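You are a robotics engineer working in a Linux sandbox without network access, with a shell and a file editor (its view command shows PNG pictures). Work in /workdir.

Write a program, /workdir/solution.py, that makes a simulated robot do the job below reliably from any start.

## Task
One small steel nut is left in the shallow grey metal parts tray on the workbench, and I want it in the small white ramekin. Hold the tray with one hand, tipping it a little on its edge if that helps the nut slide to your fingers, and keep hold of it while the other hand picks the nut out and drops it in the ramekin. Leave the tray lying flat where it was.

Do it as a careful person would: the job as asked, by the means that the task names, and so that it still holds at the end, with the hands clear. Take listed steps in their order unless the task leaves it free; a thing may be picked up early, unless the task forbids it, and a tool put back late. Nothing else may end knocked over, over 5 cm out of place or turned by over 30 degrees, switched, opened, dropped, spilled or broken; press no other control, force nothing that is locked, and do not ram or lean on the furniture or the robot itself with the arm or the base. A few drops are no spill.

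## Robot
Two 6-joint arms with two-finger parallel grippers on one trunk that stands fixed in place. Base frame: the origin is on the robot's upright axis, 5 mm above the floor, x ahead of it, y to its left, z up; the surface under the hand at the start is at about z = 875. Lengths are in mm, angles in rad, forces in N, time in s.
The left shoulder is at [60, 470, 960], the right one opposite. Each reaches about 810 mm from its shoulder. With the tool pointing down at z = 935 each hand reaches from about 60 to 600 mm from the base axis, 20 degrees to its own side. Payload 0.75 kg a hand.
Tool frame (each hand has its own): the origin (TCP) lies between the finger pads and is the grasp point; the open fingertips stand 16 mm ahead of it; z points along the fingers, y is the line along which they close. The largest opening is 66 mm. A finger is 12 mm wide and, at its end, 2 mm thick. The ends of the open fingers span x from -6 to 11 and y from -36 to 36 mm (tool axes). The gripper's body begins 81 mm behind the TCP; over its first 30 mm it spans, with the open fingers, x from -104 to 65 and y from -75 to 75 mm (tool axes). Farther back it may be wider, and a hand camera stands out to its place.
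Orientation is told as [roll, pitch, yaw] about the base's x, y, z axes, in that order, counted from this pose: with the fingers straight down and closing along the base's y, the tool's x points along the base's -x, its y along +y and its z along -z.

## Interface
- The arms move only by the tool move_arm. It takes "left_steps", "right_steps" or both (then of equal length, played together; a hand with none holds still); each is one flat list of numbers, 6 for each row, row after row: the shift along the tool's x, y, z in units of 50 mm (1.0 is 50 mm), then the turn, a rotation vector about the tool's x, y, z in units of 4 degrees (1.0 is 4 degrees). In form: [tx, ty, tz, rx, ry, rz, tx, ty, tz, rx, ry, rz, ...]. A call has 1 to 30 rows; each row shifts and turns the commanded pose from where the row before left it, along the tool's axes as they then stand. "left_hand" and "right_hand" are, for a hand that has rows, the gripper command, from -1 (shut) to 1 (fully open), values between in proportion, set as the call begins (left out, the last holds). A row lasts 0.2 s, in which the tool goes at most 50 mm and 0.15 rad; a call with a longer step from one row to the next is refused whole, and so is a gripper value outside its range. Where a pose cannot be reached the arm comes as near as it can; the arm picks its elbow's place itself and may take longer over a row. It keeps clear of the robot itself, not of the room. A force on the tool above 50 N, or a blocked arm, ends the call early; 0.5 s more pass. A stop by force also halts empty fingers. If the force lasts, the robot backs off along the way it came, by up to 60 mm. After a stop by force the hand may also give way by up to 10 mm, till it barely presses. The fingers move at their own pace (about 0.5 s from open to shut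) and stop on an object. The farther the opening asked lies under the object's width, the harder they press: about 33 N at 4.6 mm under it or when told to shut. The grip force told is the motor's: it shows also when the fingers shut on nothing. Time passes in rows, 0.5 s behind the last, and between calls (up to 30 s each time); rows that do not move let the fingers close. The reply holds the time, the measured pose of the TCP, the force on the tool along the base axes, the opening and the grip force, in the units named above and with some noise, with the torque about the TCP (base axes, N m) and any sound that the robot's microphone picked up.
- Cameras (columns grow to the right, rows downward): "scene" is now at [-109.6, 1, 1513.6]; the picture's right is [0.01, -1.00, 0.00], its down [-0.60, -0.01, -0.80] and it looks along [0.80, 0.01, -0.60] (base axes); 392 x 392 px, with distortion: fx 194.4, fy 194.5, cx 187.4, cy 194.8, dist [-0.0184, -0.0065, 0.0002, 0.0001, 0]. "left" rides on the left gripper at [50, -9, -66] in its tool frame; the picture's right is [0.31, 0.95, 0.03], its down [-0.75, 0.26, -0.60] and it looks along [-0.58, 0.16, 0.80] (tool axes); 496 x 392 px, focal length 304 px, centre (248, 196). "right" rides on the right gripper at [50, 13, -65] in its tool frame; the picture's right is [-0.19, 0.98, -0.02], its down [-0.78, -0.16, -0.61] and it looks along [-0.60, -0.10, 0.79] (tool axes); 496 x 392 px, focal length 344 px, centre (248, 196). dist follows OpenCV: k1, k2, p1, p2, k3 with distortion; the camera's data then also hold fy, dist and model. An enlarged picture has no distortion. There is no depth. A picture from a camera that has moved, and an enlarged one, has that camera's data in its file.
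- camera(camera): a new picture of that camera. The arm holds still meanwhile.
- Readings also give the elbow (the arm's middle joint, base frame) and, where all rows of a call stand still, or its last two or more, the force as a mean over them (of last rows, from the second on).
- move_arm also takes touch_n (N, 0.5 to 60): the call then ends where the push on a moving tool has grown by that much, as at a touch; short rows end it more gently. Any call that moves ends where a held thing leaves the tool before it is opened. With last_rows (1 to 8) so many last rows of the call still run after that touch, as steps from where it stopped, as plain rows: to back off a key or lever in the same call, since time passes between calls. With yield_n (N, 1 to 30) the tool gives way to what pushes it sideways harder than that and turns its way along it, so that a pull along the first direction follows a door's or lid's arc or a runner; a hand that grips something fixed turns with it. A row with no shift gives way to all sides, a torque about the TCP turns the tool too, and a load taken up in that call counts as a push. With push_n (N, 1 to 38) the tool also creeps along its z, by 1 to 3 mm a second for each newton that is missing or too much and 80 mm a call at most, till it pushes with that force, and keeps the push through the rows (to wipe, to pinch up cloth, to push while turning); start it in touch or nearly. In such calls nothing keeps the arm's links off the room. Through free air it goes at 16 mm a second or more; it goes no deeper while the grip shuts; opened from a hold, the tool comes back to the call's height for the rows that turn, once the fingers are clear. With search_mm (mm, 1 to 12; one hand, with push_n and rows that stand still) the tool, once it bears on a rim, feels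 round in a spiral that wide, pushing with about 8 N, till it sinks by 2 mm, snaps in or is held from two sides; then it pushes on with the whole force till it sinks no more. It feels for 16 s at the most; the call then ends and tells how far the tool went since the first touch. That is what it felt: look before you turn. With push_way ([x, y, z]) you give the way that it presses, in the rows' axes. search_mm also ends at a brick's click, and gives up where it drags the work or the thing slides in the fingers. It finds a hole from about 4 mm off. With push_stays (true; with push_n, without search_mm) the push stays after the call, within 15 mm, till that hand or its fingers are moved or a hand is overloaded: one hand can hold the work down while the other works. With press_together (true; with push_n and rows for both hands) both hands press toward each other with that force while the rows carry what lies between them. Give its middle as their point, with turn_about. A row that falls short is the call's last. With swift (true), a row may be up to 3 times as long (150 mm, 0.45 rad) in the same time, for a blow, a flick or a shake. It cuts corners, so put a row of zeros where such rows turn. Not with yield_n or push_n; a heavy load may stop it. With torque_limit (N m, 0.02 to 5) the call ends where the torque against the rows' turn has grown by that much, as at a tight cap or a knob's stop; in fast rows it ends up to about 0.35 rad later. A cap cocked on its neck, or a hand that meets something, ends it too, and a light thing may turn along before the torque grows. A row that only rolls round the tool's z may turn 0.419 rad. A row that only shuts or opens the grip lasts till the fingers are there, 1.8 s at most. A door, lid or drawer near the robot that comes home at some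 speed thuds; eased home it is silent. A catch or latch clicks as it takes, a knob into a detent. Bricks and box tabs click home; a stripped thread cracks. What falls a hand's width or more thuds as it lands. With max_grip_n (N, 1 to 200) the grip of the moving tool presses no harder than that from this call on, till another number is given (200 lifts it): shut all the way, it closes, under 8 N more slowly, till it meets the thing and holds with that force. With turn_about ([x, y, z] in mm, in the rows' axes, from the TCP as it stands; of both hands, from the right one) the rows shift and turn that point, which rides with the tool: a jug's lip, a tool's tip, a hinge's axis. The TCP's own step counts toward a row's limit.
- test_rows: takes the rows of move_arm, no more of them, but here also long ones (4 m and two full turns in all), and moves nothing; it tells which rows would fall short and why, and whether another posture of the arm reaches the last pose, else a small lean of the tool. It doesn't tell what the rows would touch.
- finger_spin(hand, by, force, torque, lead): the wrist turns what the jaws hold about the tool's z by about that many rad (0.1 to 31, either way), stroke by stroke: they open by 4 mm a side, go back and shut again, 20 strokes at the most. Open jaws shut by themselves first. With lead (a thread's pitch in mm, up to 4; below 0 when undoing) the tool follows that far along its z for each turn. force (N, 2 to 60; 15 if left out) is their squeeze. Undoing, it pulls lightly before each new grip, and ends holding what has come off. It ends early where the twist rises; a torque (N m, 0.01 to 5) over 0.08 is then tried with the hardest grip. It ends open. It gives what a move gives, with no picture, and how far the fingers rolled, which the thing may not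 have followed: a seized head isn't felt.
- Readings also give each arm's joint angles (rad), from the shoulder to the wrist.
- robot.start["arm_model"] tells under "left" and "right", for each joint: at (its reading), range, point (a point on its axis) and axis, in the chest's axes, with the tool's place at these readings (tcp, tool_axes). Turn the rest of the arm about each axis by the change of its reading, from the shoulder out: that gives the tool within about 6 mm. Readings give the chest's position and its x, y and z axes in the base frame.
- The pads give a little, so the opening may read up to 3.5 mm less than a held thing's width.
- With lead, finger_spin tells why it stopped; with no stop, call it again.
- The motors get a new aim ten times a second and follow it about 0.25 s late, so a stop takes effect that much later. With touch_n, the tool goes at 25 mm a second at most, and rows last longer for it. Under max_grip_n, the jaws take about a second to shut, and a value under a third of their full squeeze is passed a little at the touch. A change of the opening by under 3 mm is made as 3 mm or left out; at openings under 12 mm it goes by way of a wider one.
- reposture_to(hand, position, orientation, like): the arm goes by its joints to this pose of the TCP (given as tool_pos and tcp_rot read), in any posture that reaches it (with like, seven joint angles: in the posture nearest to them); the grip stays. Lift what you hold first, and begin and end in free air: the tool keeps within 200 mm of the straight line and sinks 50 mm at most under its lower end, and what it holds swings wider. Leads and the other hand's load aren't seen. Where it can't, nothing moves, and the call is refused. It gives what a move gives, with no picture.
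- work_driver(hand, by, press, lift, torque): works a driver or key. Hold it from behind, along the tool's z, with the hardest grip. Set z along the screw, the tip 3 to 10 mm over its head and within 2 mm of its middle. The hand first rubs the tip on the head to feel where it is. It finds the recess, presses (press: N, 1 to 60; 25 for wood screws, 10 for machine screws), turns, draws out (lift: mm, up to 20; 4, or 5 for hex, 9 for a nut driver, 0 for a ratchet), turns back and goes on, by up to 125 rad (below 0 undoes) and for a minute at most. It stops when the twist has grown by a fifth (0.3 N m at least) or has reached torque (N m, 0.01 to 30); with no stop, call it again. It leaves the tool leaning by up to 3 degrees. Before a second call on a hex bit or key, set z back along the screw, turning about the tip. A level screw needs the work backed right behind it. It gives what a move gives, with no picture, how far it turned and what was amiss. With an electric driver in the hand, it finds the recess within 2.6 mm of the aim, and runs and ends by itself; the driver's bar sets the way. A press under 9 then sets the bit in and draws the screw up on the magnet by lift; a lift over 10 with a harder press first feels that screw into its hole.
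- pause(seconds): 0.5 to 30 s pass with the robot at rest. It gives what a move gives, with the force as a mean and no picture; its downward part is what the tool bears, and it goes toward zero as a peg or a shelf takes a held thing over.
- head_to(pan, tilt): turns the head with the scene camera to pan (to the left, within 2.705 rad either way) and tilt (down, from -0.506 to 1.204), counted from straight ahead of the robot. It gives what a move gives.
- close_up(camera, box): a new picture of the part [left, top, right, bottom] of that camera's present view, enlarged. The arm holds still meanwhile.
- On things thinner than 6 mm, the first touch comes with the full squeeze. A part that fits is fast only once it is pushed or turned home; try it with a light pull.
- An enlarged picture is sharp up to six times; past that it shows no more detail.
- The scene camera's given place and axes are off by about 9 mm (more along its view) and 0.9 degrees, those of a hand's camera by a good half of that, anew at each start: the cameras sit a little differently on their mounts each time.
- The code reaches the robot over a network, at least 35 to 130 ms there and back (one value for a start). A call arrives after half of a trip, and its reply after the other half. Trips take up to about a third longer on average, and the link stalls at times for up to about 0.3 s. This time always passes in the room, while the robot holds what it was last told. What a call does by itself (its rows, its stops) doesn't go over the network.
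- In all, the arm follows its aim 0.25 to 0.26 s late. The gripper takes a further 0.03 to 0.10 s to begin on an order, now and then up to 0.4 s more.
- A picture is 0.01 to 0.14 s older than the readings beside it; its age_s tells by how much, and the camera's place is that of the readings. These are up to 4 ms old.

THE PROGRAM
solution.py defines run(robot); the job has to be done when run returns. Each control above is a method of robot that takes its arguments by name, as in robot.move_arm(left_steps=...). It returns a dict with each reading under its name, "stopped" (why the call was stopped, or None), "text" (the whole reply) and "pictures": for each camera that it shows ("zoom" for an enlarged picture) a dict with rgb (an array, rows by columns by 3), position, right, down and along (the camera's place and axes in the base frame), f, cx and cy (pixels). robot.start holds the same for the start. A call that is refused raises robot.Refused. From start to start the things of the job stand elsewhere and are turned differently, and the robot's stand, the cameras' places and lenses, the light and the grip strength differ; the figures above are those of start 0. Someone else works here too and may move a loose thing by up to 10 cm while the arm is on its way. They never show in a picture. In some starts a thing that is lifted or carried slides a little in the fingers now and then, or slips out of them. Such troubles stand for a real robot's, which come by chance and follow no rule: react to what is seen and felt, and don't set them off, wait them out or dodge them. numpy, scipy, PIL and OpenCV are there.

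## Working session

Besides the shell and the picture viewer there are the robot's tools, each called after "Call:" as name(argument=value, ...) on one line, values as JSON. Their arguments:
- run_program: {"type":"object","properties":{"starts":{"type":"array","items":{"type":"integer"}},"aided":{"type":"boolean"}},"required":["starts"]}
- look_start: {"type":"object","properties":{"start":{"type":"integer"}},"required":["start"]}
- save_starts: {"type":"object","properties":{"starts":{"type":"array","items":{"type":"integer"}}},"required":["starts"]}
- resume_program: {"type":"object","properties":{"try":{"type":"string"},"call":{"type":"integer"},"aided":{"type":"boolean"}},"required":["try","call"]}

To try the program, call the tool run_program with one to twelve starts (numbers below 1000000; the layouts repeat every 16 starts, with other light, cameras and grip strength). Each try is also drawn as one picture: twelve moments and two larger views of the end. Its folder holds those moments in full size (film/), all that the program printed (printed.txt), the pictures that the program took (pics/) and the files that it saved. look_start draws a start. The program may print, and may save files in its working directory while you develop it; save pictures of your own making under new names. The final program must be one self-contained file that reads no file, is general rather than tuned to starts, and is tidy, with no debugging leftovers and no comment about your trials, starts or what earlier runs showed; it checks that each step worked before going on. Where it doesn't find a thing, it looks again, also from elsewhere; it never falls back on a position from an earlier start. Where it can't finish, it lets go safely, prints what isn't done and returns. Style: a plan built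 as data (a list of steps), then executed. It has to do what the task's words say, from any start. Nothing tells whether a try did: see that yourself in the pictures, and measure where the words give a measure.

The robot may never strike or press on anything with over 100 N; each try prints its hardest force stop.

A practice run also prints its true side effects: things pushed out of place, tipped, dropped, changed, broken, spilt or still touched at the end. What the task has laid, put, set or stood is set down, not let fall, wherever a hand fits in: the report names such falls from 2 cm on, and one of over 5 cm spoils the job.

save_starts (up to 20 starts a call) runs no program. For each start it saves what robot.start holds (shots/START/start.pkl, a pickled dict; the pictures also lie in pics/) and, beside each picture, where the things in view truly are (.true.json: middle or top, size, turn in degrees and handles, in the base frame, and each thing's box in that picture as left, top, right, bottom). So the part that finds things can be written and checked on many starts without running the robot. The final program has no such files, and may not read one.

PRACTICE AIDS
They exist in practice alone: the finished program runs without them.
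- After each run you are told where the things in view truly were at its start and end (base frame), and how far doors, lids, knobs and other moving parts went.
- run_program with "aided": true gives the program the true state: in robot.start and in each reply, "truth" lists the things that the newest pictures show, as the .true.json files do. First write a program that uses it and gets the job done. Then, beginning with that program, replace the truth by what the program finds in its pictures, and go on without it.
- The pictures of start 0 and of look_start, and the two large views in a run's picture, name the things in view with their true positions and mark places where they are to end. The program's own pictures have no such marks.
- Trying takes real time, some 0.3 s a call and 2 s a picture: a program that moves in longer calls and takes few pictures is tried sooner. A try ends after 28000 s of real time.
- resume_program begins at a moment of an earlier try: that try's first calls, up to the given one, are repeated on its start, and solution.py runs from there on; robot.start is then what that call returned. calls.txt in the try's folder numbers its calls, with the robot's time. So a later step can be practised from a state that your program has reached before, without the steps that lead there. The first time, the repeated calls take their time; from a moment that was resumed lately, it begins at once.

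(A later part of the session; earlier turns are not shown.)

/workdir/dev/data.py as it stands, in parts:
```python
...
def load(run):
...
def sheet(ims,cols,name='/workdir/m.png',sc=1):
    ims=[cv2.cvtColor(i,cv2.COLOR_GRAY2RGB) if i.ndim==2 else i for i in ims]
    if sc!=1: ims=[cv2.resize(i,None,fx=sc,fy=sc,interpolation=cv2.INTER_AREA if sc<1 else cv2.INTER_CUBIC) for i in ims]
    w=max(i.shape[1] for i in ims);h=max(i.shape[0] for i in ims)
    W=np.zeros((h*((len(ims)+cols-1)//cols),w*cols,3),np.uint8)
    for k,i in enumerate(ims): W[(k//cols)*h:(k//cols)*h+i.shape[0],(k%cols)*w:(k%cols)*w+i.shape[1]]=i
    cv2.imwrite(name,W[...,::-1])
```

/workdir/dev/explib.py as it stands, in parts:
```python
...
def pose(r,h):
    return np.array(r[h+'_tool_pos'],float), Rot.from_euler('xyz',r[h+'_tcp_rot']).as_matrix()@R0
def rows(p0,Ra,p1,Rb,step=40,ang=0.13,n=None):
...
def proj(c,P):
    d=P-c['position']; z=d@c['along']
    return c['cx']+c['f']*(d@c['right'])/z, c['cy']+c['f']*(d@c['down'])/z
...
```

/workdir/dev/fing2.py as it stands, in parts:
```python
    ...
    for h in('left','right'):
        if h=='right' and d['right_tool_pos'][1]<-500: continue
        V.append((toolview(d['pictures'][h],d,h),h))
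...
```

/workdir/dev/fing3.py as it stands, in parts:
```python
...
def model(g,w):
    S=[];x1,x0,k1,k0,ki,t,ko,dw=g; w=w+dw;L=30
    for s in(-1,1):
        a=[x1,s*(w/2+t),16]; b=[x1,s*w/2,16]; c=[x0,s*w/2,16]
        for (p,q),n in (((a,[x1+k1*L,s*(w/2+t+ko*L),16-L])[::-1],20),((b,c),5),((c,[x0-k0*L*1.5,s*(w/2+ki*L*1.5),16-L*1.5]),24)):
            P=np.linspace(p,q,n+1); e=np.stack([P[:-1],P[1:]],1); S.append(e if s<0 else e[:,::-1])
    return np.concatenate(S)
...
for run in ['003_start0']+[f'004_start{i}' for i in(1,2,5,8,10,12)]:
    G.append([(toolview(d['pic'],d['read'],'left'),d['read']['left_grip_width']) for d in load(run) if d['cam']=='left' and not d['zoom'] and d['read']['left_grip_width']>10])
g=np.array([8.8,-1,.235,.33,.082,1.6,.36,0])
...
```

```bash
cd /workdir/dev && cat > vis.py <<'E'
import cv2
import numpy as np
from scipy.spatial.transform import Rotation

TOOL_DOWN = np.diag([-1.0, 1.0, -1.0])
UP = np.array([0.0, 0.0, 1.0])
TRAY_HALF = np.array([70.0, 100.0])
TRAY_HEIGHT, TRAY_WALL, TRAY_FLOOR = 30.0, 2.0, 2.0
TIP = np.array([3.8, 0.0, 16.0])


def turn(degrees):
    """Rotation matrices of rotation vectors given in degrees."""
    return Rotation.from_rotvec(degrees, degrees=True).as_matrix()


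def unit(v):
    return v / (np.linalg.norm(v, axis=-1, keepdims=True) + 1e-9)


def pose(r, h):
    return np.array(r[h + '_tool_pos'], float), Rotation.from_euler('xyz', r[h + '_tcp_rot']).as_matrix() @ TOOL_DOWN


def sample(layer, pixels, border=cv2.BORDER_CONSTANT):
    spots = np.clip(pixels, -9, 9999).astype(np.float32)
    return cv2.remap(layer, spots, None, cv2.INTER_LINEAR, borderMode=border)


class View:
    """One picture with its pinhole camera and the image layers that outlines are matched to."""

    def __init__(self, picture):
        self.rgb = np.ascontiguousarray(picture["rgb"])
        self.origin = np.array(picture["position"], float)
        self.axes = np.array([picture["right"], picture["down"], picture["along"]], float).T
        self.f = float(picture["f"])
        self.centre = np.array([picture["cx"], picture["cy"]]) - 0.5
        self.open = np.ones(self.rgb.shape[:2], np.float32)
        self.log = np.log(cv2.GaussianBlur(self.rgb.astype(np.float32), (0, 0), 0.8) + 15)
        self.layers = {}

    def project(self, points):
        local = (points - self.origin) @ self.axes
        return self.centre + self.f * local[..., :2] / np.maximum(local[..., 2:], 1e-3)

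    def shows(self, points):
        return sample(self.open, self.project(points).reshape(1, -1, 2))[0] > 0.5

    def layer(self, kind, blur):
        if (kind, blur) not in self.layers:
            if blur:
                gain = float(np.hypot(1, blur)) if kind == "edges" else 1.0
                made = gain * cv2.GaussianBlur(self.layer(kind, 0), (0, 0), blur)
            elif kind == "light":
                made = self.log.max(2)
            elif kind == "warm":
                made = 3 * (self.log[..., 0] - self.log[..., 2])
            else:
                gx, gy = cv2.Sobel(self.log, -1, 1, 0) / 8, cv2.Sobel(self.log, -1, 0, 1) / 8
                xx, yy, xy = (gx * gx).mean(2), (gy * gy).mean(2), (gx * gy).mean(2)
                scale = cv2.dilate(xx + yy, np.ones((3, 3))) + 0.02 ** 2 + 4 * np.median(xx + yy)
                made = np.dstack([xx - yy, 2 * xy]) * (self.open / scale)[..., None]
            self.layers[kind, blur] = made
        return self.layers[kind, blur]

    def edge_match(self, ends, blur):
        """How well each short stroke lies on an edge of its own direction."""
        d = unit(ends[..., 1, :] - ends[..., 0, :])
        z = sample(self.layer("edges", blur), ends.mean(-2))
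        return z[..., 0] * (d[..., 1] ** 2 - d[..., 0] ** 2) - 2 * z[..., 1] * d[..., 0] * d[..., 1]

    def step_match(self, kind, ends, blur):
        """How much a layer rises across each stroke, from its right side to its left."""
        d = unit(ends[..., 1, :] - ends[..., 0, :])
        across, middle = blur * np.stack([d[..., 1], -d[..., 0]], -1), ends.mean(-2)
        left, right = (sample(self.layer(kind, blur), middle + s * across, cv2.BORDER_REPLICATE) for s in (1, -1))
        return np.tanh(left - right) * sample(self.open, middle)


def strokes(corners, length):
    """A polyline cut into short strokes, as an array of pairs of ends."""
    corners = np.array(corners, float)
    points = [corners[:1]]
    for a, b in zip(corners[:-1], corners[1:]):
        points.append(np.linspace(a, b, max(1, round(np.linalg.norm(b - a) / length)) + 1)[1:])
    points = np.concatenate(points)
    return np.stack([points[:-1], points[1:]], 1)


def search(score, guess, spread, blurs, crowd=200, rounds=5, seed=0):
    """Cross-entropy search for the best parameters, from blurred pictures to sharp ones."""
    random = np.random.default_rng(seed)
    guess, spread = np.array(guess, float), np.array(spread, float)
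    best = mean = np.zeros(len(guess))
    cov, value = np.eye(len(guess)), 0.0
    for count, blur in enumerate(np.repeat(blurs, rounds)):
        tries = random.multivariate_normal(mean, cov, crowd * (1 if count else 4))
        tries[0] = best
        scores = score(guess + tries * spread, blur)
        order = np.argsort(0.001 * (tries ** 2).sum(1) - scores)[:crowd // 10]
        best, value, moves = tries[order[0]], scores[order[0]], tries[order] - mean
        cov, mean = 0.25 * cov + 0.75 * moves.T @ moves / len(order), tries[order].mean(0)
    return guess + best * spread, float(value)


def finger_outline(side, opening, length):
    y = opening / 2
    line = np.array([[8.7 + 0.204 * length, y + 2.1 + 0.431 * length, 16 - length], [8.7, y + 2.1, 16], [8.7, y, 16],
                     [-1.1, y, 16], [-1.1 - 0.54 * length, y + 0.147 * length, 16 - 1.5 * length]])
    return (line * [1, side, 1])[::-side]


def fit_fingers(view, position, rotation, opening):
    outline = np.concatenate([strokes(finger_outline(side, opening, 30), 2) for side in (-1, 1)])

    def score(shifts, blur):
        ends = view.project((outline + shifts[:, None, None]) @ rotation.T + position)
        return view.step_match("light", ends, blur).mean(1)

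    return search(score, [0, 0, 0], [4.5, 3, 5.5], (12, 6, 3, 1.2), crowd=150)


def tray_edges(eye, length=5.0):
    """The tray's edges that an eye sees, and its silhouette, all in the tray's own frame."""
    signs = np.array([[-1, -1], [-1, 1], [1, 1], [1, -1], [-1, -1]])

    def ring(inset, z):
        return np.c_[signs * (TRAY_HALF - inset), np.full(5, z)]

    top, foot, lip, floor = ring(0, TRAY_HEIGHT), ring(0, 0), ring(TRAY_WALL, TRAY_HEIGHT), ring(TRAY_WALL, TRAY_FLOOR)
    inner = np.concatenate([strokes(floor, length)] + [strokes([floor[k], lip[k]], length) for k in range(4)])
    start = inner.mean(1)
    at_rim = start + (eye - start) * ((TRAY_HEIGHT - start[:, 2]) / (eye[2] - start[:, 2]))[:, None]
    edges = [strokes(top, length), strokes(lip, length), inner[(np.abs(at_rim[:, :2]) < TRAY_HALF - TRAY_WALL).all(1)]]
    facing = [(eye - top[k])[:2] @ (signs[k] + signs[k + 1]) > 0 for k in range(4)]
    outline = []
    for k in range(4):
        outline += list((foot if facing[k] else top)[k:k + 2])
        if facing[k]:
            edges.append(strokes([top[k], foot[k], foot[k + 1], top[k + 1]], length))
    outline = strokes(outline + outline[:1], length)
    return np.concatenate(edges), outline[(outline[:, 0] != outline[:, 1]).any(1)]


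def fit_model(view, model, place, axes, pivot, spread, blurs, seed=0, crowd=200):
    """Shifts a modelled thing and turns it about a pivot until it lies on the picture."""
    def posed(p):
        turns = turn(p[:, 3:])
        return pivot + turns @ (place - pivot) + p[:, :3], turns @ axes

    def score(p, blur):
        places, frames = posed(p)
        edges, outline = model(frames[0].T @ (view.origin - places[0]))
        points = np.concatenate([edges, outline]).reshape(-1, 3)
        ends = view.project(points @ frames.transpose(0, 2, 1) + places[:, None]).reshape(len(p), -1, 2, 2)
        shown = sample(view.open, ends[:1].mean(2)).sum()
        total = view.edge_match(ends[:, :len(edges)], blur).sum(1) + view.step_match("warm", ends[:, len(edges):], blur + 0.5).sum(1)
        return total / max(shown, 0.25 * ends.shape[1])

    best, value = search(score, np.zeros(6), spread, blurs, seed=seed, crowd=crowd)
    places, frames = posed(best[None])
    return places[0], frames[0], value


def draw(view,ends,k=2,col=(0,255,0),im=None,gamma=0.7):
    if im is None: im=cv2.resize(((view.rgb/255.)**gamma*255).astype(np.uint8),None,fx=k,fy=k,interpolation=cv2.INTER_CUBIC)
    for e in ends:
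        m=(e.mean(0)+0.5)*k-0.5
        if np.abs(m).max()<3000: cv2.circle(im,tuple((m*16).astype(int)),20,col,-1,cv2.LINE_AA,4)
    return im
def handview(d,off):
    h=d['cam']; v=View(d['pic']); p,R=pose(d['read'],h); v.origin=v.origin-R@off; w=d['read'][h+'_grip_width']
    for s in(-1,1):
        o=finger_outline(s,w,55); o=np.r_[o,[[-30,s*90,-66],[15,s*90,-45]]]
        cv2.fillPoly(v.open,[v.project(o@R.T+p).astype(np.int32)],0)
    v.open=cv2.erode(v.open,np.ones((9,9)))
    return v,p,R
E
cat > tr.py <<'E'
from vis import *; from data import *
import sys,time
ims=[]
for i in (1,2,5,8,10,12):
    D=load(f'004_start{i}'); off={}
    for d in D[1:3]+D[7:9]:
        h=d['cam']; o,s=fit_fingers(View(d['pic']),*pose(d['read'],h),d['read'][h+'_grip_width'])
        if h in off: print(i,h,off[h].round(1),o.round(1),round(s,2))
        off[h]=o
    t=D[4]['truth']['bolt tray']; c=np.array(t['centre'])-[0,0,15]; T=turn([0,0,t['yaw']+90])
    for k in list(range(9,19)):
        d=D[k]; v,p,R=handview(d,off[d['cam']]); out=[]
        t0=time.time()
        for seed in(0,1):
            pl,fr,s=fit_model(v,tray_edges,c+[10,-10,5],T,p,[12,12,10,3,3,3],(12,6,3,1.5,0.7),seed=seed)
            E=T@fr.T; tip=p+R@TIP; dp=c+E@(tip-pl)-tip
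            out.append(f"{dp.round(1)} tool-rot {(R.T@Rotation.from_matrix(E).as_rotvec(degrees=True)).round(1)} {s:.2f}")
        print('  ',k,d['cam'][0],' | '.join(out),round(time.time()-t0,1))
        if k in(11,17): ims.append(draw(v,v.project(tray_edges(fr.T@(v.origin-pl))[0]@fr.T+pl)))
sheet(ims,4,sc=.5)
E
python3 tr.py
```

```text
1 left [-1.7 -1.6 -4. ] [-1.7 -1.7 -3.5] 0.44
1 right [-0.5  3.1 -0.8] [-0.4  3.2 -1.3] 0.47
   9 r [-20.6   3.7  -1.1] tool-rot [ 5.  -0.9  2.7] 0.52 | [-19.8   3.9   4.6] tool-rot [4.5 0.5 2.5] 0.53 1.1
   10 r [-1.8  0.  33.9] tool-rot [0.  8.6 2.2] 0.41 | [-1.5 -0.2 34.6] tool-rot [-0.1  8.7  2.3] 0.41 1.0
   11 r [-0.9 -5.3 38.8] tool-rot [-0.4 10.   2.7] 0.42 | [-0.9 -5.4 37.7] tool-rot [-0.2  9.8  2.6] 0.42 1.1
   12 r [ -1.3 -20.8  31.3] tool-rot [-0.6  0.6  2.3] 0.37 | [  0.  -21.4  32.7] tool-rot [-1.3  0.8  2.2] 0.37 1.0
   13 r [ 0.8 -5.  35.2] tool-rot [-0.8  8.4  2.6] 0.43 | [ 0.7 -5.1 35.7] tool-rot [-0.7  8.5  2.6] 0.43 1.0
   14 r [-21.2  -4.7   5.3] tool-rot [3.  0.  2.1] 0.55 | [-21.2   6.9  10.1] tool-rot [4.1 1.6 3.7] 0.51 1.0
   15 l [-25.8 -12.8   4.3] tool-rot [-8.   0.2 -1.7] 0.58 | [-26.5 -12.3   3. ] tool-rot [-8.  -0.1 -1.8] 0.58 1.0
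   16 l [-19.4  -2.8  -5.2] tool-rot [-5.8 -2.9 -0.5] 0.53 | [-19.5  -9.9   1.4] tool-rot [-7.2  0.  -1.5] 0.56 1.0
   17 l [-9.9 -0.2 -7.3] tool-rot [-4.8 -2.8  1.1] 0.61 | [-15.6  -2.9  22.4] tool-rot [ 1.3  5.4 -2.4] 0.45 1.0
   18 l [-15.   -3.3  24.9] tool-rot [ 1.8  6.  -2.4] 0.48 | [-15.2  -3.5  25.1] tool-rot [ 1.7  6.1 -2.4] 0.48 1.0
2 left [-4.5  0.6  8.8] [ 0.3  2.5 -2.8] 0.39
2 right [ 1.3 -0.4 -1.1] [ 1.  -0.2 -1.2] 0.5
   9 r [-0.1  3.4  5.8] tool-rot [-0.6  0.5 -1.6] 0.59 | [-0.6  3.7  5.4] tool-rot [-0.4  0.4 -1.7] 0.59 1.0
   10 r [-0.   1.6  4.5] tool-rot [ 0.1 -0.5 -1.7] 0.60 | [-0.5  1.9  4.1] tool-rot [ 0.3 -0.6 -1.6] 0.60 1.0
   11 r [-0.6  1.1  3.2] tool-rot [ 0.6 -0.8 -1.7] 0.62 | [-5.7 -1.8 39. ] tool-rot [ 1.7  7.9 -1.4] 0.43 1.0
   12 r [ -6.2 -14.   25.7] tool-rot [ 2.6 -3.1 -2.7] 0.40 | [ -6.4 -13.7  26.3] tool-rot [ 2.7 -2.7 -2.7] 0.41 1.0
   13 r [-0.6  1.1  3.2] tool-rot [ 0.5 -0.9 -1.8] 0.61 | [-4.3  5.6 31.9] tool-rot [ 1.6  6.7 -1.5] 0.46 1.0
   14 r [-1.6  4.7  5.7] tool-rot [ 0.1  0.2 -1.8] 0.56 | [-0.4  8.2 10.4] tool-rot [ 0.   1.5 -1.4] 0.53 1.0
   15 l [-3.6  8.2 12.3] tool-rot [0.  0.7 1.1] 0.58 | [-3.9  8.1 12. ] tool-rot [0.  0.6 0.9] 0.58 1.0
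   16 l [-5.1  6.8 11.7] tool-rot [-0.1  0.7  1.1] 0.61 | [-4.9  6.9 11.7] tool-rot [-0.   0.7  1.1] 0.61 1.1
   17 l [-1.4  5.7 37.9] tool-rot [ 6.   9.2 -1.7] 0.51 | [-6.2  6.4 11.6] tool-rot [-0.2  0.5  1.1] 0.63 1.0
   18 l [-1.5  6.4 36.8] tool-rot [ 6.3  8.6 -2. ] 0.46 | [-1.3  6.8 35.9] tool-rot [ 6.5  8.2 -1.7] 0.47 1.1
5 left [-3.2 -0.5 -0.7] [-3.1 -1.  -1. ] 0.44
5 right [-2.  -4.7  6. ] [-2.2 -4.5  5.5] 0.42
   9 r [-0.7  1.3  7. ] tool-rot [-4.1  0.2  1.3] 0.63 | [-3.1  1.8  6.2] tool-rot [-3.4 -0.4  1.3] 0.62 1.1
   10 r [-0.1  0.3  8.7] tool-rot [-1.5 -3.7  1.5] 0.60 | [-0.   0.3  8.8] tool-rot [-1.5 -3.7  1.6] 0.60 1.1
   11 r [ 0.3 -0.   8.9] tool-rot [-1.4 -3.5  1.7] 0.60 | [-5.8 -2.1 44.3] tool-rot [0.2 5.2 2.1] 0.44 1.1
   12 r [ 0.1  1.2 10.5] tool-rot [-1.3 -2.8  2.3] 0.59 | [ -5.8 -21.3  42.7] tool-rot [0.3 3.5 2.4] 0.43 1.0
   13 r [-7.7  1.3 49. ] tool-rot [0.2 5.5 2.4] 0.44 | [-8.2  0.7 47.9] tool-rot [0.4 5.3 2.2] 0.44 1.1
   14 r [0.2 3.1 8.6] tool-rot [-3.9  0.6  0.8] 0.64 | [-0.3  3.6  9.1] tool-rot [-3.7  0.6  0.9] 0.64 1.0
   15 l [-23.6  -8.3   4.3] tool-rot [-4.4 -1.2 -2.3] 0.58 | [ 2.2 -0.4  2. ] tool-rot [ 0.6  0.8 -2.7] 0.66 1.0
   16 l [ 1.5 -0.9  1.7] tool-rot [ 0.3  0.9 -2.9] 0.73 | [ 1.5 -0.6  1.4] tool-rot [ 0.3  0.8 -2.9] 0.72 1.0
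   17 l [0.6 0.1 1.1] tool-rot [ 0.2  0.7 -3. ] 0.70 | [0.5 0.3 0.9] tool-rot [ 0.2  0.6 -3. ] 0.69 1.0
   18 l [ 0.5 -0.3  2. ] tool-rot [-0.   0.9 -2.8] 0.69 | [0.6 0.1 1.2] tool-rot [ 0.2  0.7 -2.9] 0.69 1.0
8 left [ 8.9 -2.2 -6.4] [ 9.1 -2.3 -6.5] 0.3
8 right [-1.4 -4.2  5.3] [-1.7 -4.3  5.3] 0.51
   9 r [0.7 5.4 1.5] tool-rot [ 1.3 -1.6 -3.3] 0.64 | [-0.1  4.2  0.2] tool-rot [ 1.1 -2.1 -3. ] 0.63 1.0
   10 r [0.5 3.8 0.4] tool-rot [ 2.   0.9 -3.1] 0.64 | [0.6 3.6 0.5] tool-rot [ 1.9  0.9 -3.2] 0.64 1.0
   11 r [0.2 3.3 0.5] tool-rot [ 1.8  0.9 -3.3] 0.66 | [0.2 3.3 0.8] tool-rot [ 1.7  0.9 -3.3] 0.66 1.0
   12 r [-0.2  3.   0.4] tool-rot [ 1.7  0.9 -3.4] 0.65 | [ -7.  -11.   24.6] tool-rot [ 3.8 -0.9 -4.5] 0.41 1.0
   13 r [0.4 3.3 1.1] tool-rot [ 1.8  1.1 -3.1] 0.64 | [0.5 3.2 1.2] tool-rot [ 1.8  1.1 -3.1] 0.64 1.0
   14 r [2.9 4.8 2.1] tool-rot [ 0.8 -1.2 -3. ] 0.66 | [1.2 4.7 0.6] tool-rot [ 1.1 -1.8 -3. ] 0.65 1.0
   15 l [-5.1 -3.  -3.2] tool-rot [-3.5 -2.  -0.2] 0.64 | [-5.4 -3.  -2.9] tool-rot [-3.6 -1.9 -0.2] 0.64 1.0
   16 l [ 2.4 -0.8 -1.7] tool-rot [-1.4 -0.7  0.4] 0.64 | [ 2.5 -0.7 -2. ] tool-rot [-1.4 -0.8  0.5] 0.63 1.0
   17 l [-27.    4.2 -25.2] tool-rot [ -8.9 -14.3   7.7] 0.53 | [ 0.1 -3.8  1.5] tool-rot [-1.8  0.5  0.1] 0.68 1.1
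   18 l [-75.1   9.1 -43.4] tool-rot [-14.3 -22.2  13.1] 0.52 | [-30.7  -0.4  -6.2] tool-rot [-6.1 -8.4  4.9] 0.51 1.0
10 left [-3.2  4.   6.1] [ 1.7  5.4 -6. ] 0.3
10 right [ 3.4  2.2 -3.2] [ 3.4  2.4 -2.9] 0.47
   9 r [-3.8  9.3  6.7] tool-rot [-0.  -0.9  6.8] 0.64 | [-3.8  9.5  6.8] tool-rot [ 0.  -0.9  6.8] 0.64 1.0
   10 r [-3.1  5.3  2.3] tool-rot [ 2.3 -2.   6.4] 0.54 | [-2.9  5.7  1.7] tool-rot [ 2.2 -2.1  6.5] 0.54 1.0
   11 r [-2.6  5.5  2.6] tool-rot [ 2.3 -1.9  6.6] 0.54 | [-2.6  5.4  1.9] tool-rot [ 2.4 -2.1  6.5] 0.53 1.1
   12 r [-8.2 -0.7 30.3] tool-rot [4.2 5.7 7.7] 0.37 | [-8.5 -0.8 32.9] tool-rot [4.  6.4 8. ] 0.37 1.0
   13 r [-2.5  6.4  3.3] tool-rot [ 1.8 -1.8  6.8] 0.54 | [-2.8  6.2  3.8] tool-rot [ 2.  -1.7  6.7] 0.54 1.0
   14 r [-0.9  5.2  4.5] tool-rot [-1.8 -1.2  6.8] 0.64 | [-0.6  4.9  5.5] tool-rot [-1.9 -1.1  6.8] 0.64 1.0
   15 l [-36.7 -10.6  19.2] tool-rot [-7.6 -0.5 -0.1] 0.55 | [-1.6  7.4 12.8] tool-rot [-0.6  0.4  1.1] 0.61 1.0
   16 l [-3.6  6.7 11.6] tool-rot [-0.7  0.2  1. ] 0.64 | [-30.6  -6.3  18.8] tool-rot [-6.8  0.  -0.4] 0.55 1.0
   17 l [-5.3  6.3 13. ] tool-rot [-0.4  0.6  0.8] 0.62 | [-5.1  6.4 13.7] tool-rot [-0.3  0.8  0.8] 0.62 1.0
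   18 l [-5.3  6.1 12.4] tool-rot [-1.   0.5  1.3] 0.60 | [-5.3  6.1 12.2] tool-rot [-1.   0.4  1.2] 0.60 1.1
12 left [ 1.1 -1.5 -8.1] [ 1.1 -1.4 -7.8] 0.42
12 right [ 2.6  6.3 -6.2] [ 2.5  6.3 -5.9] 0.53
   9 r [ 4.4 -0.9  3. ] tool-rot [ 0.6  1.7 -4.9] 0.62 | [3.  0.1 2.5] tool-rot [ 1.5  1.4 -5. ] 0.61 1.1
   10 r [ 1.1  1.1 -1.3] tool-rot [ 0.5  1.9 -5. ] 0.56 | [ 0.9  1.1 -1.5] tool-rot [ 0.6  1.9 -5.1] 0.56 1.1
   11 r [-0.4 -4.  29.3] tool-rot [ 0.3  9.3 -5.1] 0.46 | [-0.4 -3.8 29.5] tool-rot [ 0.3  9.3 -5. ] 0.46 1.1
   12 r [ -1.1 -12.   31. ] tool-rot [-0.1  9.7 -5.1] 0.48 | [-1.4 -9.8 35.5] tool-rot [-0.1 11.2 -5. ] 0.46 1.1
   13 r [-0.8 -2.7 31. ] tool-rot [ 0.4  9.3 -4.5] 0.47 | [-0.7 -2.9 31.3] tool-rot [ 0.3  9.4 -4.5] 0.47 1.1
   14 r [6.6 2.  8.6] tool-rot [ 0.9  3.  -4.6] 0.55 | [0.5 4.  6.9] tool-rot [ 2.6  2.2 -5. ] 0.52 1.1
   15 l [-29.6 -10.9   6.9] tool-rot [-4.4 -1.  -2.5] 0.59 | [-28.8 -11.    7.6] tool-rot [-4.4 -0.8 -2.2] 0.58 1.1
   16 l [-20.6  -5.1   3.8] tool-rot [-3.  -1.2 -2.4] 0.57 | [-20.9  -5.4   5.1] tool-rot [-3.1 -0.9 -2.3] 0.57 1.1
   17 l [-19.2   2.2  28.5] tool-rot [ 4.   4.7 -3.1] 0.51 | [-18.9   2.3  29. ] tool-rot [ 4.1  4.8 -3.2] 0.51 1.1
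   18 l [-17.7   2.   30.1] tool-rot [ 4.5  5.2 -3.5] 0.54 | [-17.1   2.8  29.6] tool-rot [ 4.9  5.1 -3.4] 0.55 1.1
```

View /workdir/m.png

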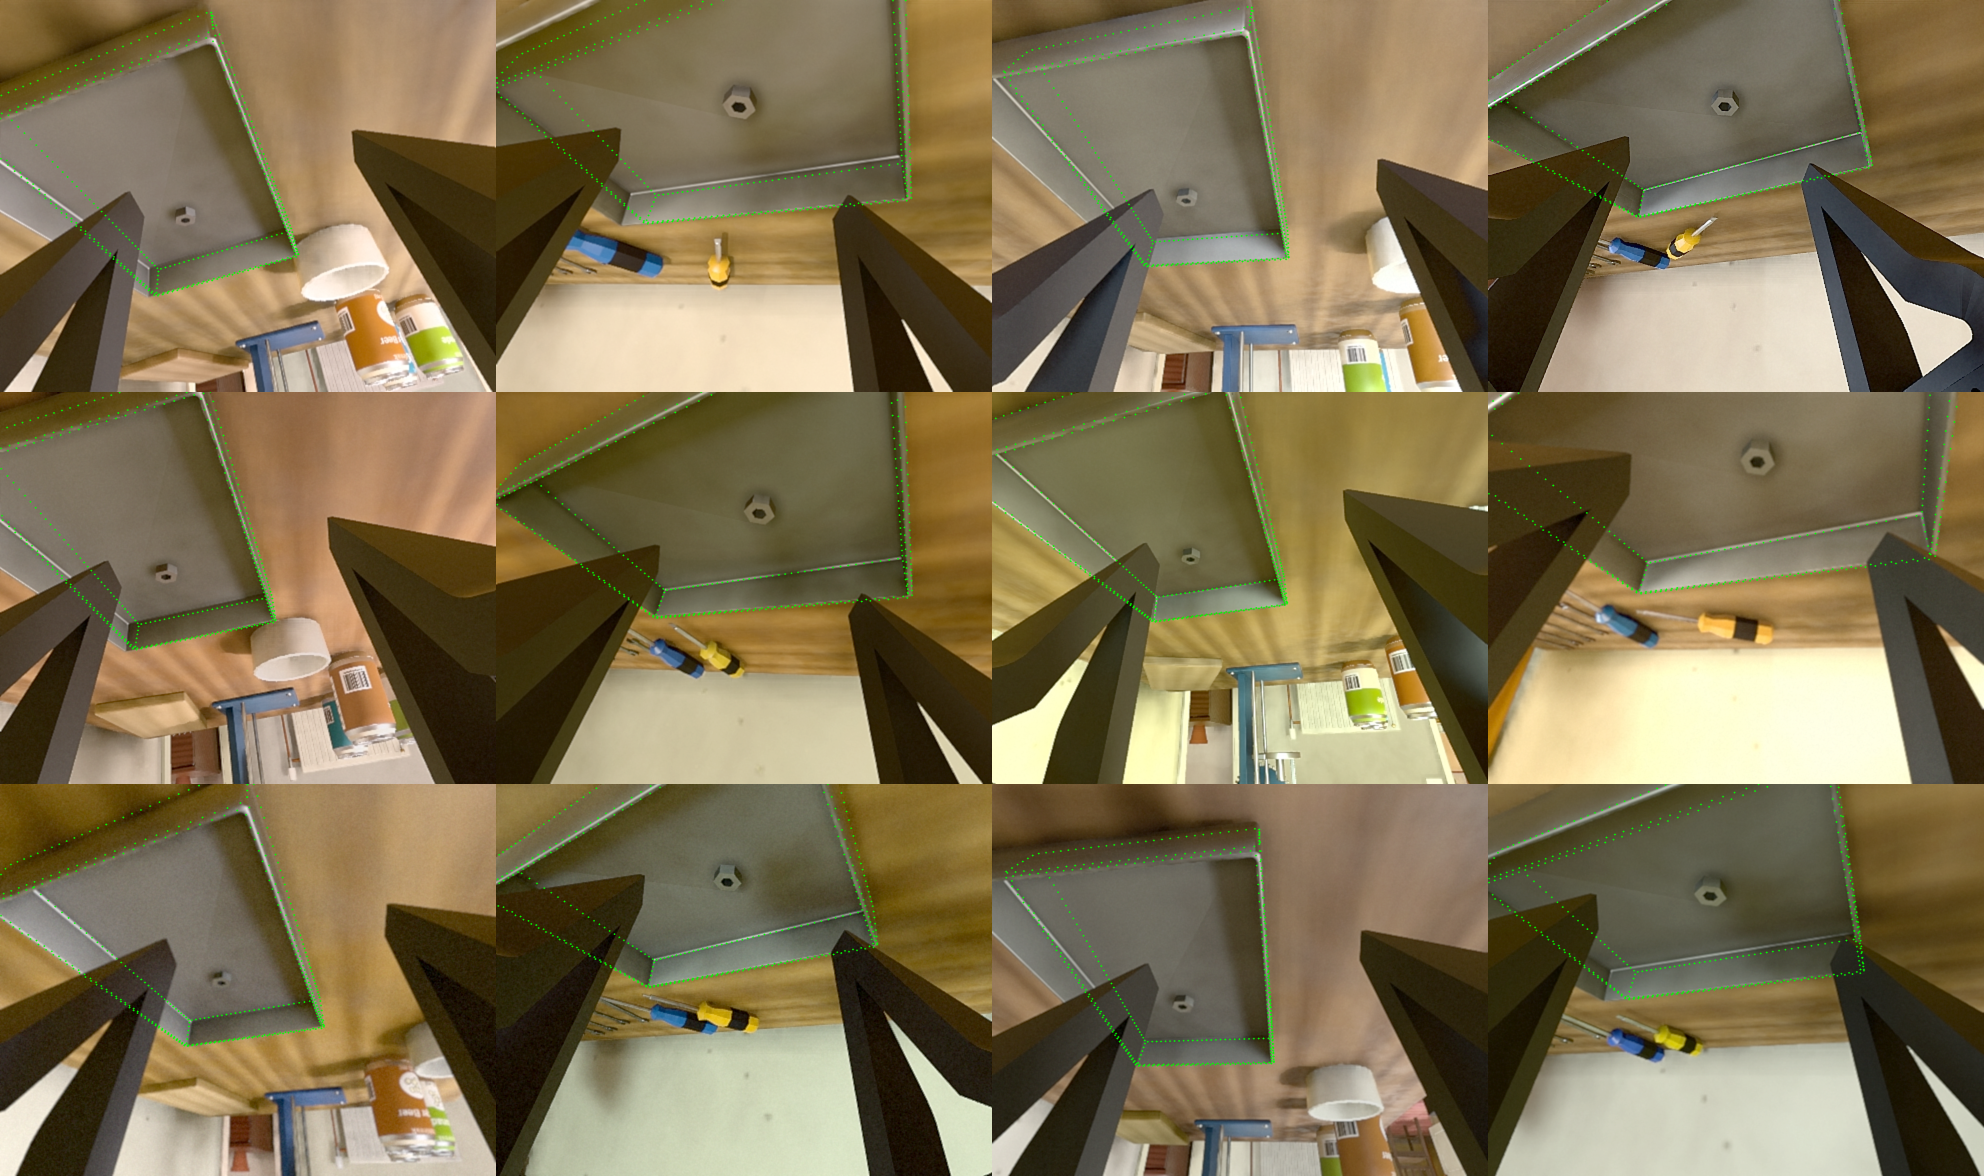

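```bash
cd /workdir/dev && python3 - <<'E'
import re
s=open('vis.py').read()
a=s.index('    def edge_match'); b=s.index('def strokes')
s=s[:a]+'''    def match(self, kind, spots, normals, blur):
        """How well an edge with that normal fits at each spot: any edge, or a rise of the named layer."""
        if kind == "edges":
            z = sample(self.layer(kind, blur), spots)
            return z[..., 0] * (normals[..., 0] ** 2 - normals[..., 1] ** 2) + z[..., 1] * 2 * normals.prod(-1)
        reach = blur + 0.7
        ahead, behind = (sample(self.layer(kind, blur), spots + s * normals, cv2.BORDER_REPLICATE) for s in (reach, -reach))
        return np.tanh(ahead - behind) * sample(self.open, spots)


'''+s[b:]
a=s.index('def sample('); b=s.index('class View')
s=s[:a]+'''def sample(layer, pixels, border=cv2.BORDER_CONSTANT):
    spots = np.clip(pixels, -9, 9999).astype(np.float32).reshape(-1, pixels.shape[-2], 2)
    values = cv2.remap(layer, spots, None, cv2.INTER_LINEAR, borderMode=border)
    return values.reshape(pixels.shape[:-1] + layer.shape[2:])


'''+s[b:]
a=s.index('def search('); b=s.index('def finger_outline')
s=s[:a]+'''def align(view, outline, parts, spread, blurs, crowd=40, rounds=2, seed=0):
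    """Finds the parameters, near zero by their spread, for which an outline lies best on the picture.

    outline(parameters) gives strokes in space; parts pairs each image layer with a slice of those strokes.
    Many guesses slide onto the nearest edges at once; each round starts anew around the best so far.
    """
    random, spread = np.random.default_rng(seed), np.array(spread, float)
    eye, offsets = np.eye(len(spread)), np.arange(-3.0, 4.0)[:, None, None]

    def laid(guesses):
        ends = view.project(outline(guesses * spread)).astype(np.float32)
        along = unit(ends[:, :, 1] - ends[:, :, 0])
        return (ends[:, :, 0] + ends[:, :, 1]) / 2, np.stack([along[..., 1], -along[..., 0]], -1)

    def matches(spots, normals, blur):
        return np.concatenate([view.match(kind, spots[..., part, :], normals[:, part], blur) for kind, part in parts], -1)

    def slide(guesses, blur):
        spots, normals = laid(guesses)
        fits = np.maximum(matches(spots + (blur * offsets)[..., None] * normals, normals, blur), 1e-3)
        votes = (fits * np.exp(-offsets ** 2 / 18)) ** 4
        gap = blur * (votes * offsets).sum(0) / votes.sum(0)
        slope = np.stack([((laid(guesses + 0.05 * e)[0] - spots) * normals).sum(-1) / 0.05 for e in eye], -1)
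        step = np.zeros_like(guesses)
        for _ in range(3):
            miss = gap - (slope @ step[..., None])[..., 0]
            weighted = (slope * (fits.max(0) * (fits.max(0) > 0.02) / (blur ** 2 + miss ** 2))[..., None]).transpose(0, 2, 1)
            stiffness = weighted @ slope
            step = np.linalg.solve(stiffness + eye, weighted @ gap[..., None] - guesses[..., None])[..., 0]
        return guesses + step, stiffness

    def scores(guesses, blur):
        spots, normals = laid(guesses)
        shown = sample(view.open, spots).sum(1)
        return matches(spots, normals, blur).sum(1) / (0.7 * shown + 0.3 * spots.shape[1])

    best, cov = np.zeros(len(spread)), eye
    for _ in range(rounds):
        guesses = random.multivariate_normal(best, cov, crowd)
        for blur in blurs:
            guesses = np.r_[guesses, [best]]
            for _ in range(3):
                guesses, stiffness = slide(guesses, blur)
            order = np.argsort(0.001 * (guesses ** 2).sum(1) - scores(guesses, min(blur, 2)))[:len(guesses) // 2]
            guesses, stiffness = guesses[order], stiffness[order]
        best, cov = guesses[0], np.linalg.inv(stiffness[0] / 20000 + eye)
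    return best * spread, float(scores(best[None], blurs[-1])[0])


'''+s[b:]
a=s.index('    def score(shifts'); b=s.index('def tray_edges')
s=s[:a]+'''    return align(view, lambda shifts: (outline + shifts[:, None, None]) @ rotation.T + position,
                 [("light", slice(None))], [4.5, 3, 5.5], (8, 4, 2, 1))


'''+s[b:]
a=s.index('def fit_model'); b=s.index('def draw')
s=s[:a]+'''def fit_model(view, model, place, axes, pivot, spread, blurs=(4, 2, 1), **effort):
    """Shifts a modelled thing and turns it about a pivot until it lies on the picture."""
    edges, silhouette = model(axes.T @ (view.origin - place))
    points = np.concatenate([edges, silhouette]).reshape(-1, 3) @ axes.T + place - pivot

    def outline(p):
        return (points @ turn(-p[:, 3:]) + (pivot + p[:, :3])[:, None]).reshape(len(p), -1, 2, 3)

    parts = [("edges", slice(len(edges))), ("warm", slice(len(edges), None))]
    best, value = align(view, outline, parts, spread, blurs, **effort)
    return pivot + turn(best[3:]) @ (place - pivot) + best[:3], turn(best[3:]) @ axes, value


'''+s[b:]
s=s.replace('def tray_edges(eye, length=5.0)','def tray_edges(eye, length=7.0)')
open('vis.py','w').write(s)
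E
cat > tr.py <<'E'
from vis import *; from data import *
import sys,time
ims=[];rng=np.random.default_rng(0)
for i in (1,2,5,8,10,12):
    D=load(f'004_start{i}'); off={}
    for d in D[1:3]+D[7:9]:
        h=d['cam']; o,s=fit_fingers(View(d['pic']),*pose(d['read'],h),d['read'][h+'_grip_width'])
        if h in off: print(i,h,off[h].round(1),o.round(1),round(s,2))
        off[h]=o
    t=D[4]['truth']['bolt tray']; c=np.array(t['centre'])-[0,0,15]; T=turn([0,0,t['yaw']+90])
    for k in (9,10,11,12,15,16,17,18):
        d=D[k]; v,p,R=handview(d,off[d['cam']]); out=[]
        t0=time.time()
        for seed in range(4):
            pl,fr,s=fit_model(v,tray_edges,c+rng.normal(0,10,3),T,p,[14,14,10,3,3,3.5],seed=seed)
            E=T@fr.T; tip=p+R@TIP; dp=c+E@(tip-pl)-tip
            out.append((s,dp,R.T@Rotation.from_matrix(E).as_rotvec(degrees=True),pl,fr))
        s,dp,rv,pl,fr=max(out,key=lambda o:o[0])
        print('  ',k,d['cam'][0],dp.round(1),rv.round(1),round(s,2),[f'{np.linalg.norm(o[1]-dp):.0f}/{o[0]:.2f}' for o in out if np.linalg.norm(o[1]-dp)>1.5])
        if k in(11,17): ims.append(draw(v,v.project(tray_edges(fr.T@(v.origin-pl))[0]@fr.T+pl)))
print((time.time()-t0)/4)
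sheet(ims,4,sc=.5)
E
python3 tr.py
```

```text
1 left [-1.7 -1.7 -4. ] [-1.6 -1.7 -3.9] 0.58
1 right [-0.5  3.1 -1.1] [-0.3  3.2 -1.4] 0.61
   9 r [-19.7   2.    3.1] [ 4.2 -0.   2.4] 0.58 ['24/0.58', '8/0.57']
   10 r [ 2.  -1.   1.6] [-0.9  1.3  2.1] 0.56 ['2/0.54', '2/0.54', '2/0.54']
   11 r [ 0.9 -2.2  3.4] [-0.9  1.5  2.3] 0.51 []
   12 r [ 2.1 -3.1  2.4] [-1.1  1.3  1.8] 0.45 ['2/0.44', '2/0.44', '2/0.44']
   15 l [-1.9 -3.3  1.2] [-3.3  1.5 -1.5] 0.59 []
   16 l [ 3.2  0.6 -3.4] [-1.5  0.8 -0.5] 0.65 ['4/0.63', '5/0.63', '3/0.65']
   17 l [ 1.9  0.2 -2.8] [-1.8  0.9 -0.5] 0.59 []
   18 l [ 2.  -0.1 -2.2] [-1.7  1.1 -0.4] 0.55 []
2 left [-4.5  0.6  8.5] [ 0.5  2.4 -2.6] 0.5
2 right [ 1.3 -0.4 -1.1] [ 1.  -0.2 -1.2] 0.63
   9 r [-1.3  3.2  4.1] [-0.3 -0.  -1.7] 0.63 []
   10 r [-0.5  1.7  4.5] [ 0.1 -0.6 -1.7] 0.62 ['2/0.61']
   11 r [-0.4  0.8  3.4] [ 0.3 -0.8 -1.9] 0.61 ['2/0.57', '2/0.57']
   12 r [-0.4  0.8  2.9] [ 0.3 -0.9 -1.8] 0.57 ['2/0.50']
   15 l [-5.9  6.5 12.8] [-0.6  0.8  0.9] 0.58 []
   16 l [-5.7  6.7 10.2] [-0.2  0.2  1.3] 0.61 ['2/0.59', '2/0.59', '2/0.59']
   17 l [-5.7  6.5 10.8] [-0.   0.5  1.3] 0.59 []
   18 l [-5.7  6.1 10.8] [-0.1  0.6  1.3] 0.56 []
5 left [-3.2 -0.5 -0.6] [-3.1 -1.  -1.1] 0.57
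5 right [-2.  -4.7  6. ] [-2.2 -4.5  5.6] 0.55
   9 r [-2.1 -0.7  4.2] [-4.2 -1.   0.8] 0.64 []
   10 r [-2.5  2.8  8.6] [-1.  -3.3  1.7] 0.55 []
   11 r [-1.8  0.4  8.7] [-1.  -3.4  2. ] 0.52 []
   12 r [-0.2  1.3 10.1] [-1.1 -2.7  2.1] 0.52 ['2/0.50']
   15 l [ 0.1 -1.4  0.6] [ 0.1  0.2 -2.5] 0.7 ['2/0.68', '3/0.67', '3/0.67']
   16 l [ 0.6 -0.3  1.3] [ 0.2  0.5 -2.7] 0.72 ['2/0.71']
   17 l [0.5 0.6 0.7] [ 0.3  0.3 -2.8] 0.68 ['3/0.63', '3/0.63']
   18 l [0.6 0.5 0.7] [ 0.3  0.4 -2.8] 0.67 ['3/0.60', '3/0.60']
8 left [ 8.9 -2.2 -6.6] [ 9.2 -2.3 -6.7] 0.42
8 right [-1.4 -4.2  5.2] [-1.7 -4.3  5.2] 0.65
   9 r [-0.   4.7  0.8] [ 1.3 -1.9 -3.3] 0.62 []
   10 r [0.2 3.4 1.1] [ 1.8  1.  -3.2] 0.63 []
   11 r [-0.   3.2  0.5] [ 1.7  0.8 -3.3] 0.62 []
   12 r [-0.3  3.   0.2] [ 1.7  0.8 -3.4] 0.59 []
   15 l [-2.6 -4.3 -0.3] [-3.4 -0.9 -0.1] 0.58 ['2/0.58']
   16 l [ 3.7 -0.2 -1.8] [-1.2 -0.7  1. ] 0.57 []
   17 l [ 0.5 -3.   0.1] [-2.  -0.2  0.6] 0.57 []
   18 l [ 0.7 -2.2 -3.1] [-2.8 -1.5  1.3] 0.47 ['4/0.46', '4/0.46', '2/0.46']
10 left [-3.2  4.   6.3] [-3.4  3.8  6.6] 0.57
10 right [ 3.4  2.2 -3.3] [ 3.4  2.4 -3. ] 0.62
   9 r [-2.6  4.9  3.8] [-1.4 -1.7  6.8] 0.67 []
   10 r [-2.9  6.3  2.3] [ 2.1 -2.   6.9] 0.58 ['2/0.56', '2/0.57', '2/0.57']
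   11 r [-2.8  5.7  2.6] [ 2.  -2.   6.7] 0.56 ['34/0.43']
   12 r [-2.   3.3  4.2] [ 1.6 -1.9  7. ] 0.51 ['2/0.50']
   15 l [ 1.1 -2.7  2.9] [-1.6  0.   0.8] 0.56 []
   16 l [ 0.7 -2.2  2.8] [-1.4  0.1  1. ] 0.58 []
   17 l [ 0.4 -1.5  3.2] [-0.9  0.3  0.9] 0.57 []
   18 l [-0.3 -2.3  6.1] [-1.7  1.6  0.5] 0.5 []
12 left [ 1.1 -1.5 -8. ] [ 1.1 -1.4 -7.8] 0.55
12 right [ 2.6  6.3 -6.2] [ 2.6  6.3 -6. ] 0.66
   9 r [ 2.3  0.8 -0.4] [ 1.6  0.8 -5. ] 0.62 ['2/0.62']
   10 r [ 1.7  1.  -1. ] [ 0.1  1.8 -5.1] 0.58 []
   11 r [ 0.2  0.5 -0.4] [ 0.2  2.  -5. ] 0.52 []
   12 r [ 0.8 -1.9 -0.8] [-0.1  1.6 -5.3] 0.51 ['2/0.47']
   15 l [-2.6 -2.1  3.4] [ 0.3  0.3 -1.7] 0.62 ['2/0.62']
   16 l [-1.2 -0.7  2.9] [ 0.6  0.4 -1.8] 0.62 []
   17 l [-1.4 -0.3  3.3] [ 0.8  0.6 -1.9] 0.61 []
   18 l [-0.5 -0.2  2.2] [ 0.8  0.3 -1.6] 0.56 ['2/0.50']
0.2632160782814026
```

```bash
cd /workdir/dev && cat > t2.py <<'E'
import vis
from vis import *; from data import *
ims=[]
D=load('004_start2'); d=D[7]; v=View(d['pic']); p,R=pose(d['read'],'left')
for seed in range(4): o,s=align(v,lambda sh:(np.concatenate([strokes(finger_outline(side,66,30),2) for side in(-1,1)])+sh[:,None,None])@R.T+p,[("light",slice(None))],[4.5,3,5.5],(8,4,2,1),seed=seed); print(o,s)
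ims.append(draw(v,v.project((np.concatenate([strokes(finger_outline(side,66,30),2) for side in(-1,1)])+o)@R.T+p)))
C=[]
for i in (1,2,5,8,10,12):
    D=load(f'004_start{i}'); off={}
    for d in D[1:3]:
        h=d['cam']; off[h],s=fit_fingers(View(d['pic']),*pose(d['read'],h),d['read'][h+'_grip_width'])
    t=D[4]['truth']['bolt tray']; c=np.array(t['centre'])-[0,0,15]; T=turn([0,0,t['yaw']+90])
    for k in (9,11,12,16,17):
        d=D[k]; v,p,R=handview(d,off[d['cam']])
        pl,fr,s=fit_model(v,tray_edges,c,T,p,[5,5,5,3,3,3.5])
        C.append((v,pl,fr,p))
        if (i,k) in((1,9),(2,12),(8,17),(12,11),(10,16)): ims.append(draw(v,v.project(tray_edges(fr.T@(v.origin-pl))[0]@fr.T+pl)))
sheet(ims,3,sc=.67)
for w in(1.0,1.5,2,2.5,3):
    row=[]
    for f in(1,2,3,4):
        vis.TRAY_WALL,vis.TRAY_FLOOR=w,f
        row.append(np.mean([fit_model(v,tray_edges,pl,fr,p,[3,3,3,1,1,1],(2,1),crowd=8,rounds=1)[2] for v,pl,fr,p in C]))
    print(w,np.round(row,3))
E
python3 t2.py
```

```text
[ 0.38340572  2.46262187 -2.40890662] 0.5047617554664612
[ 0.38334769  2.46264537 -2.40878983] 0.5047891139984131
[ 0.38330792  2.46255693 -2.40897722] 0.5047639608383179
[ 0.38362195  2.46252599 -2.40997302] 0.5048584342002869
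1.0 [0.592 0.594 0.592 0.581]
1.5 [0.591 0.592 0.591 0.583]
2 [0.584 0.585 0.585 0.58 ]
2.5 [0.564 0.567 0.566 0.563]
3 [0.541 0.546 0.546 0.544]
```

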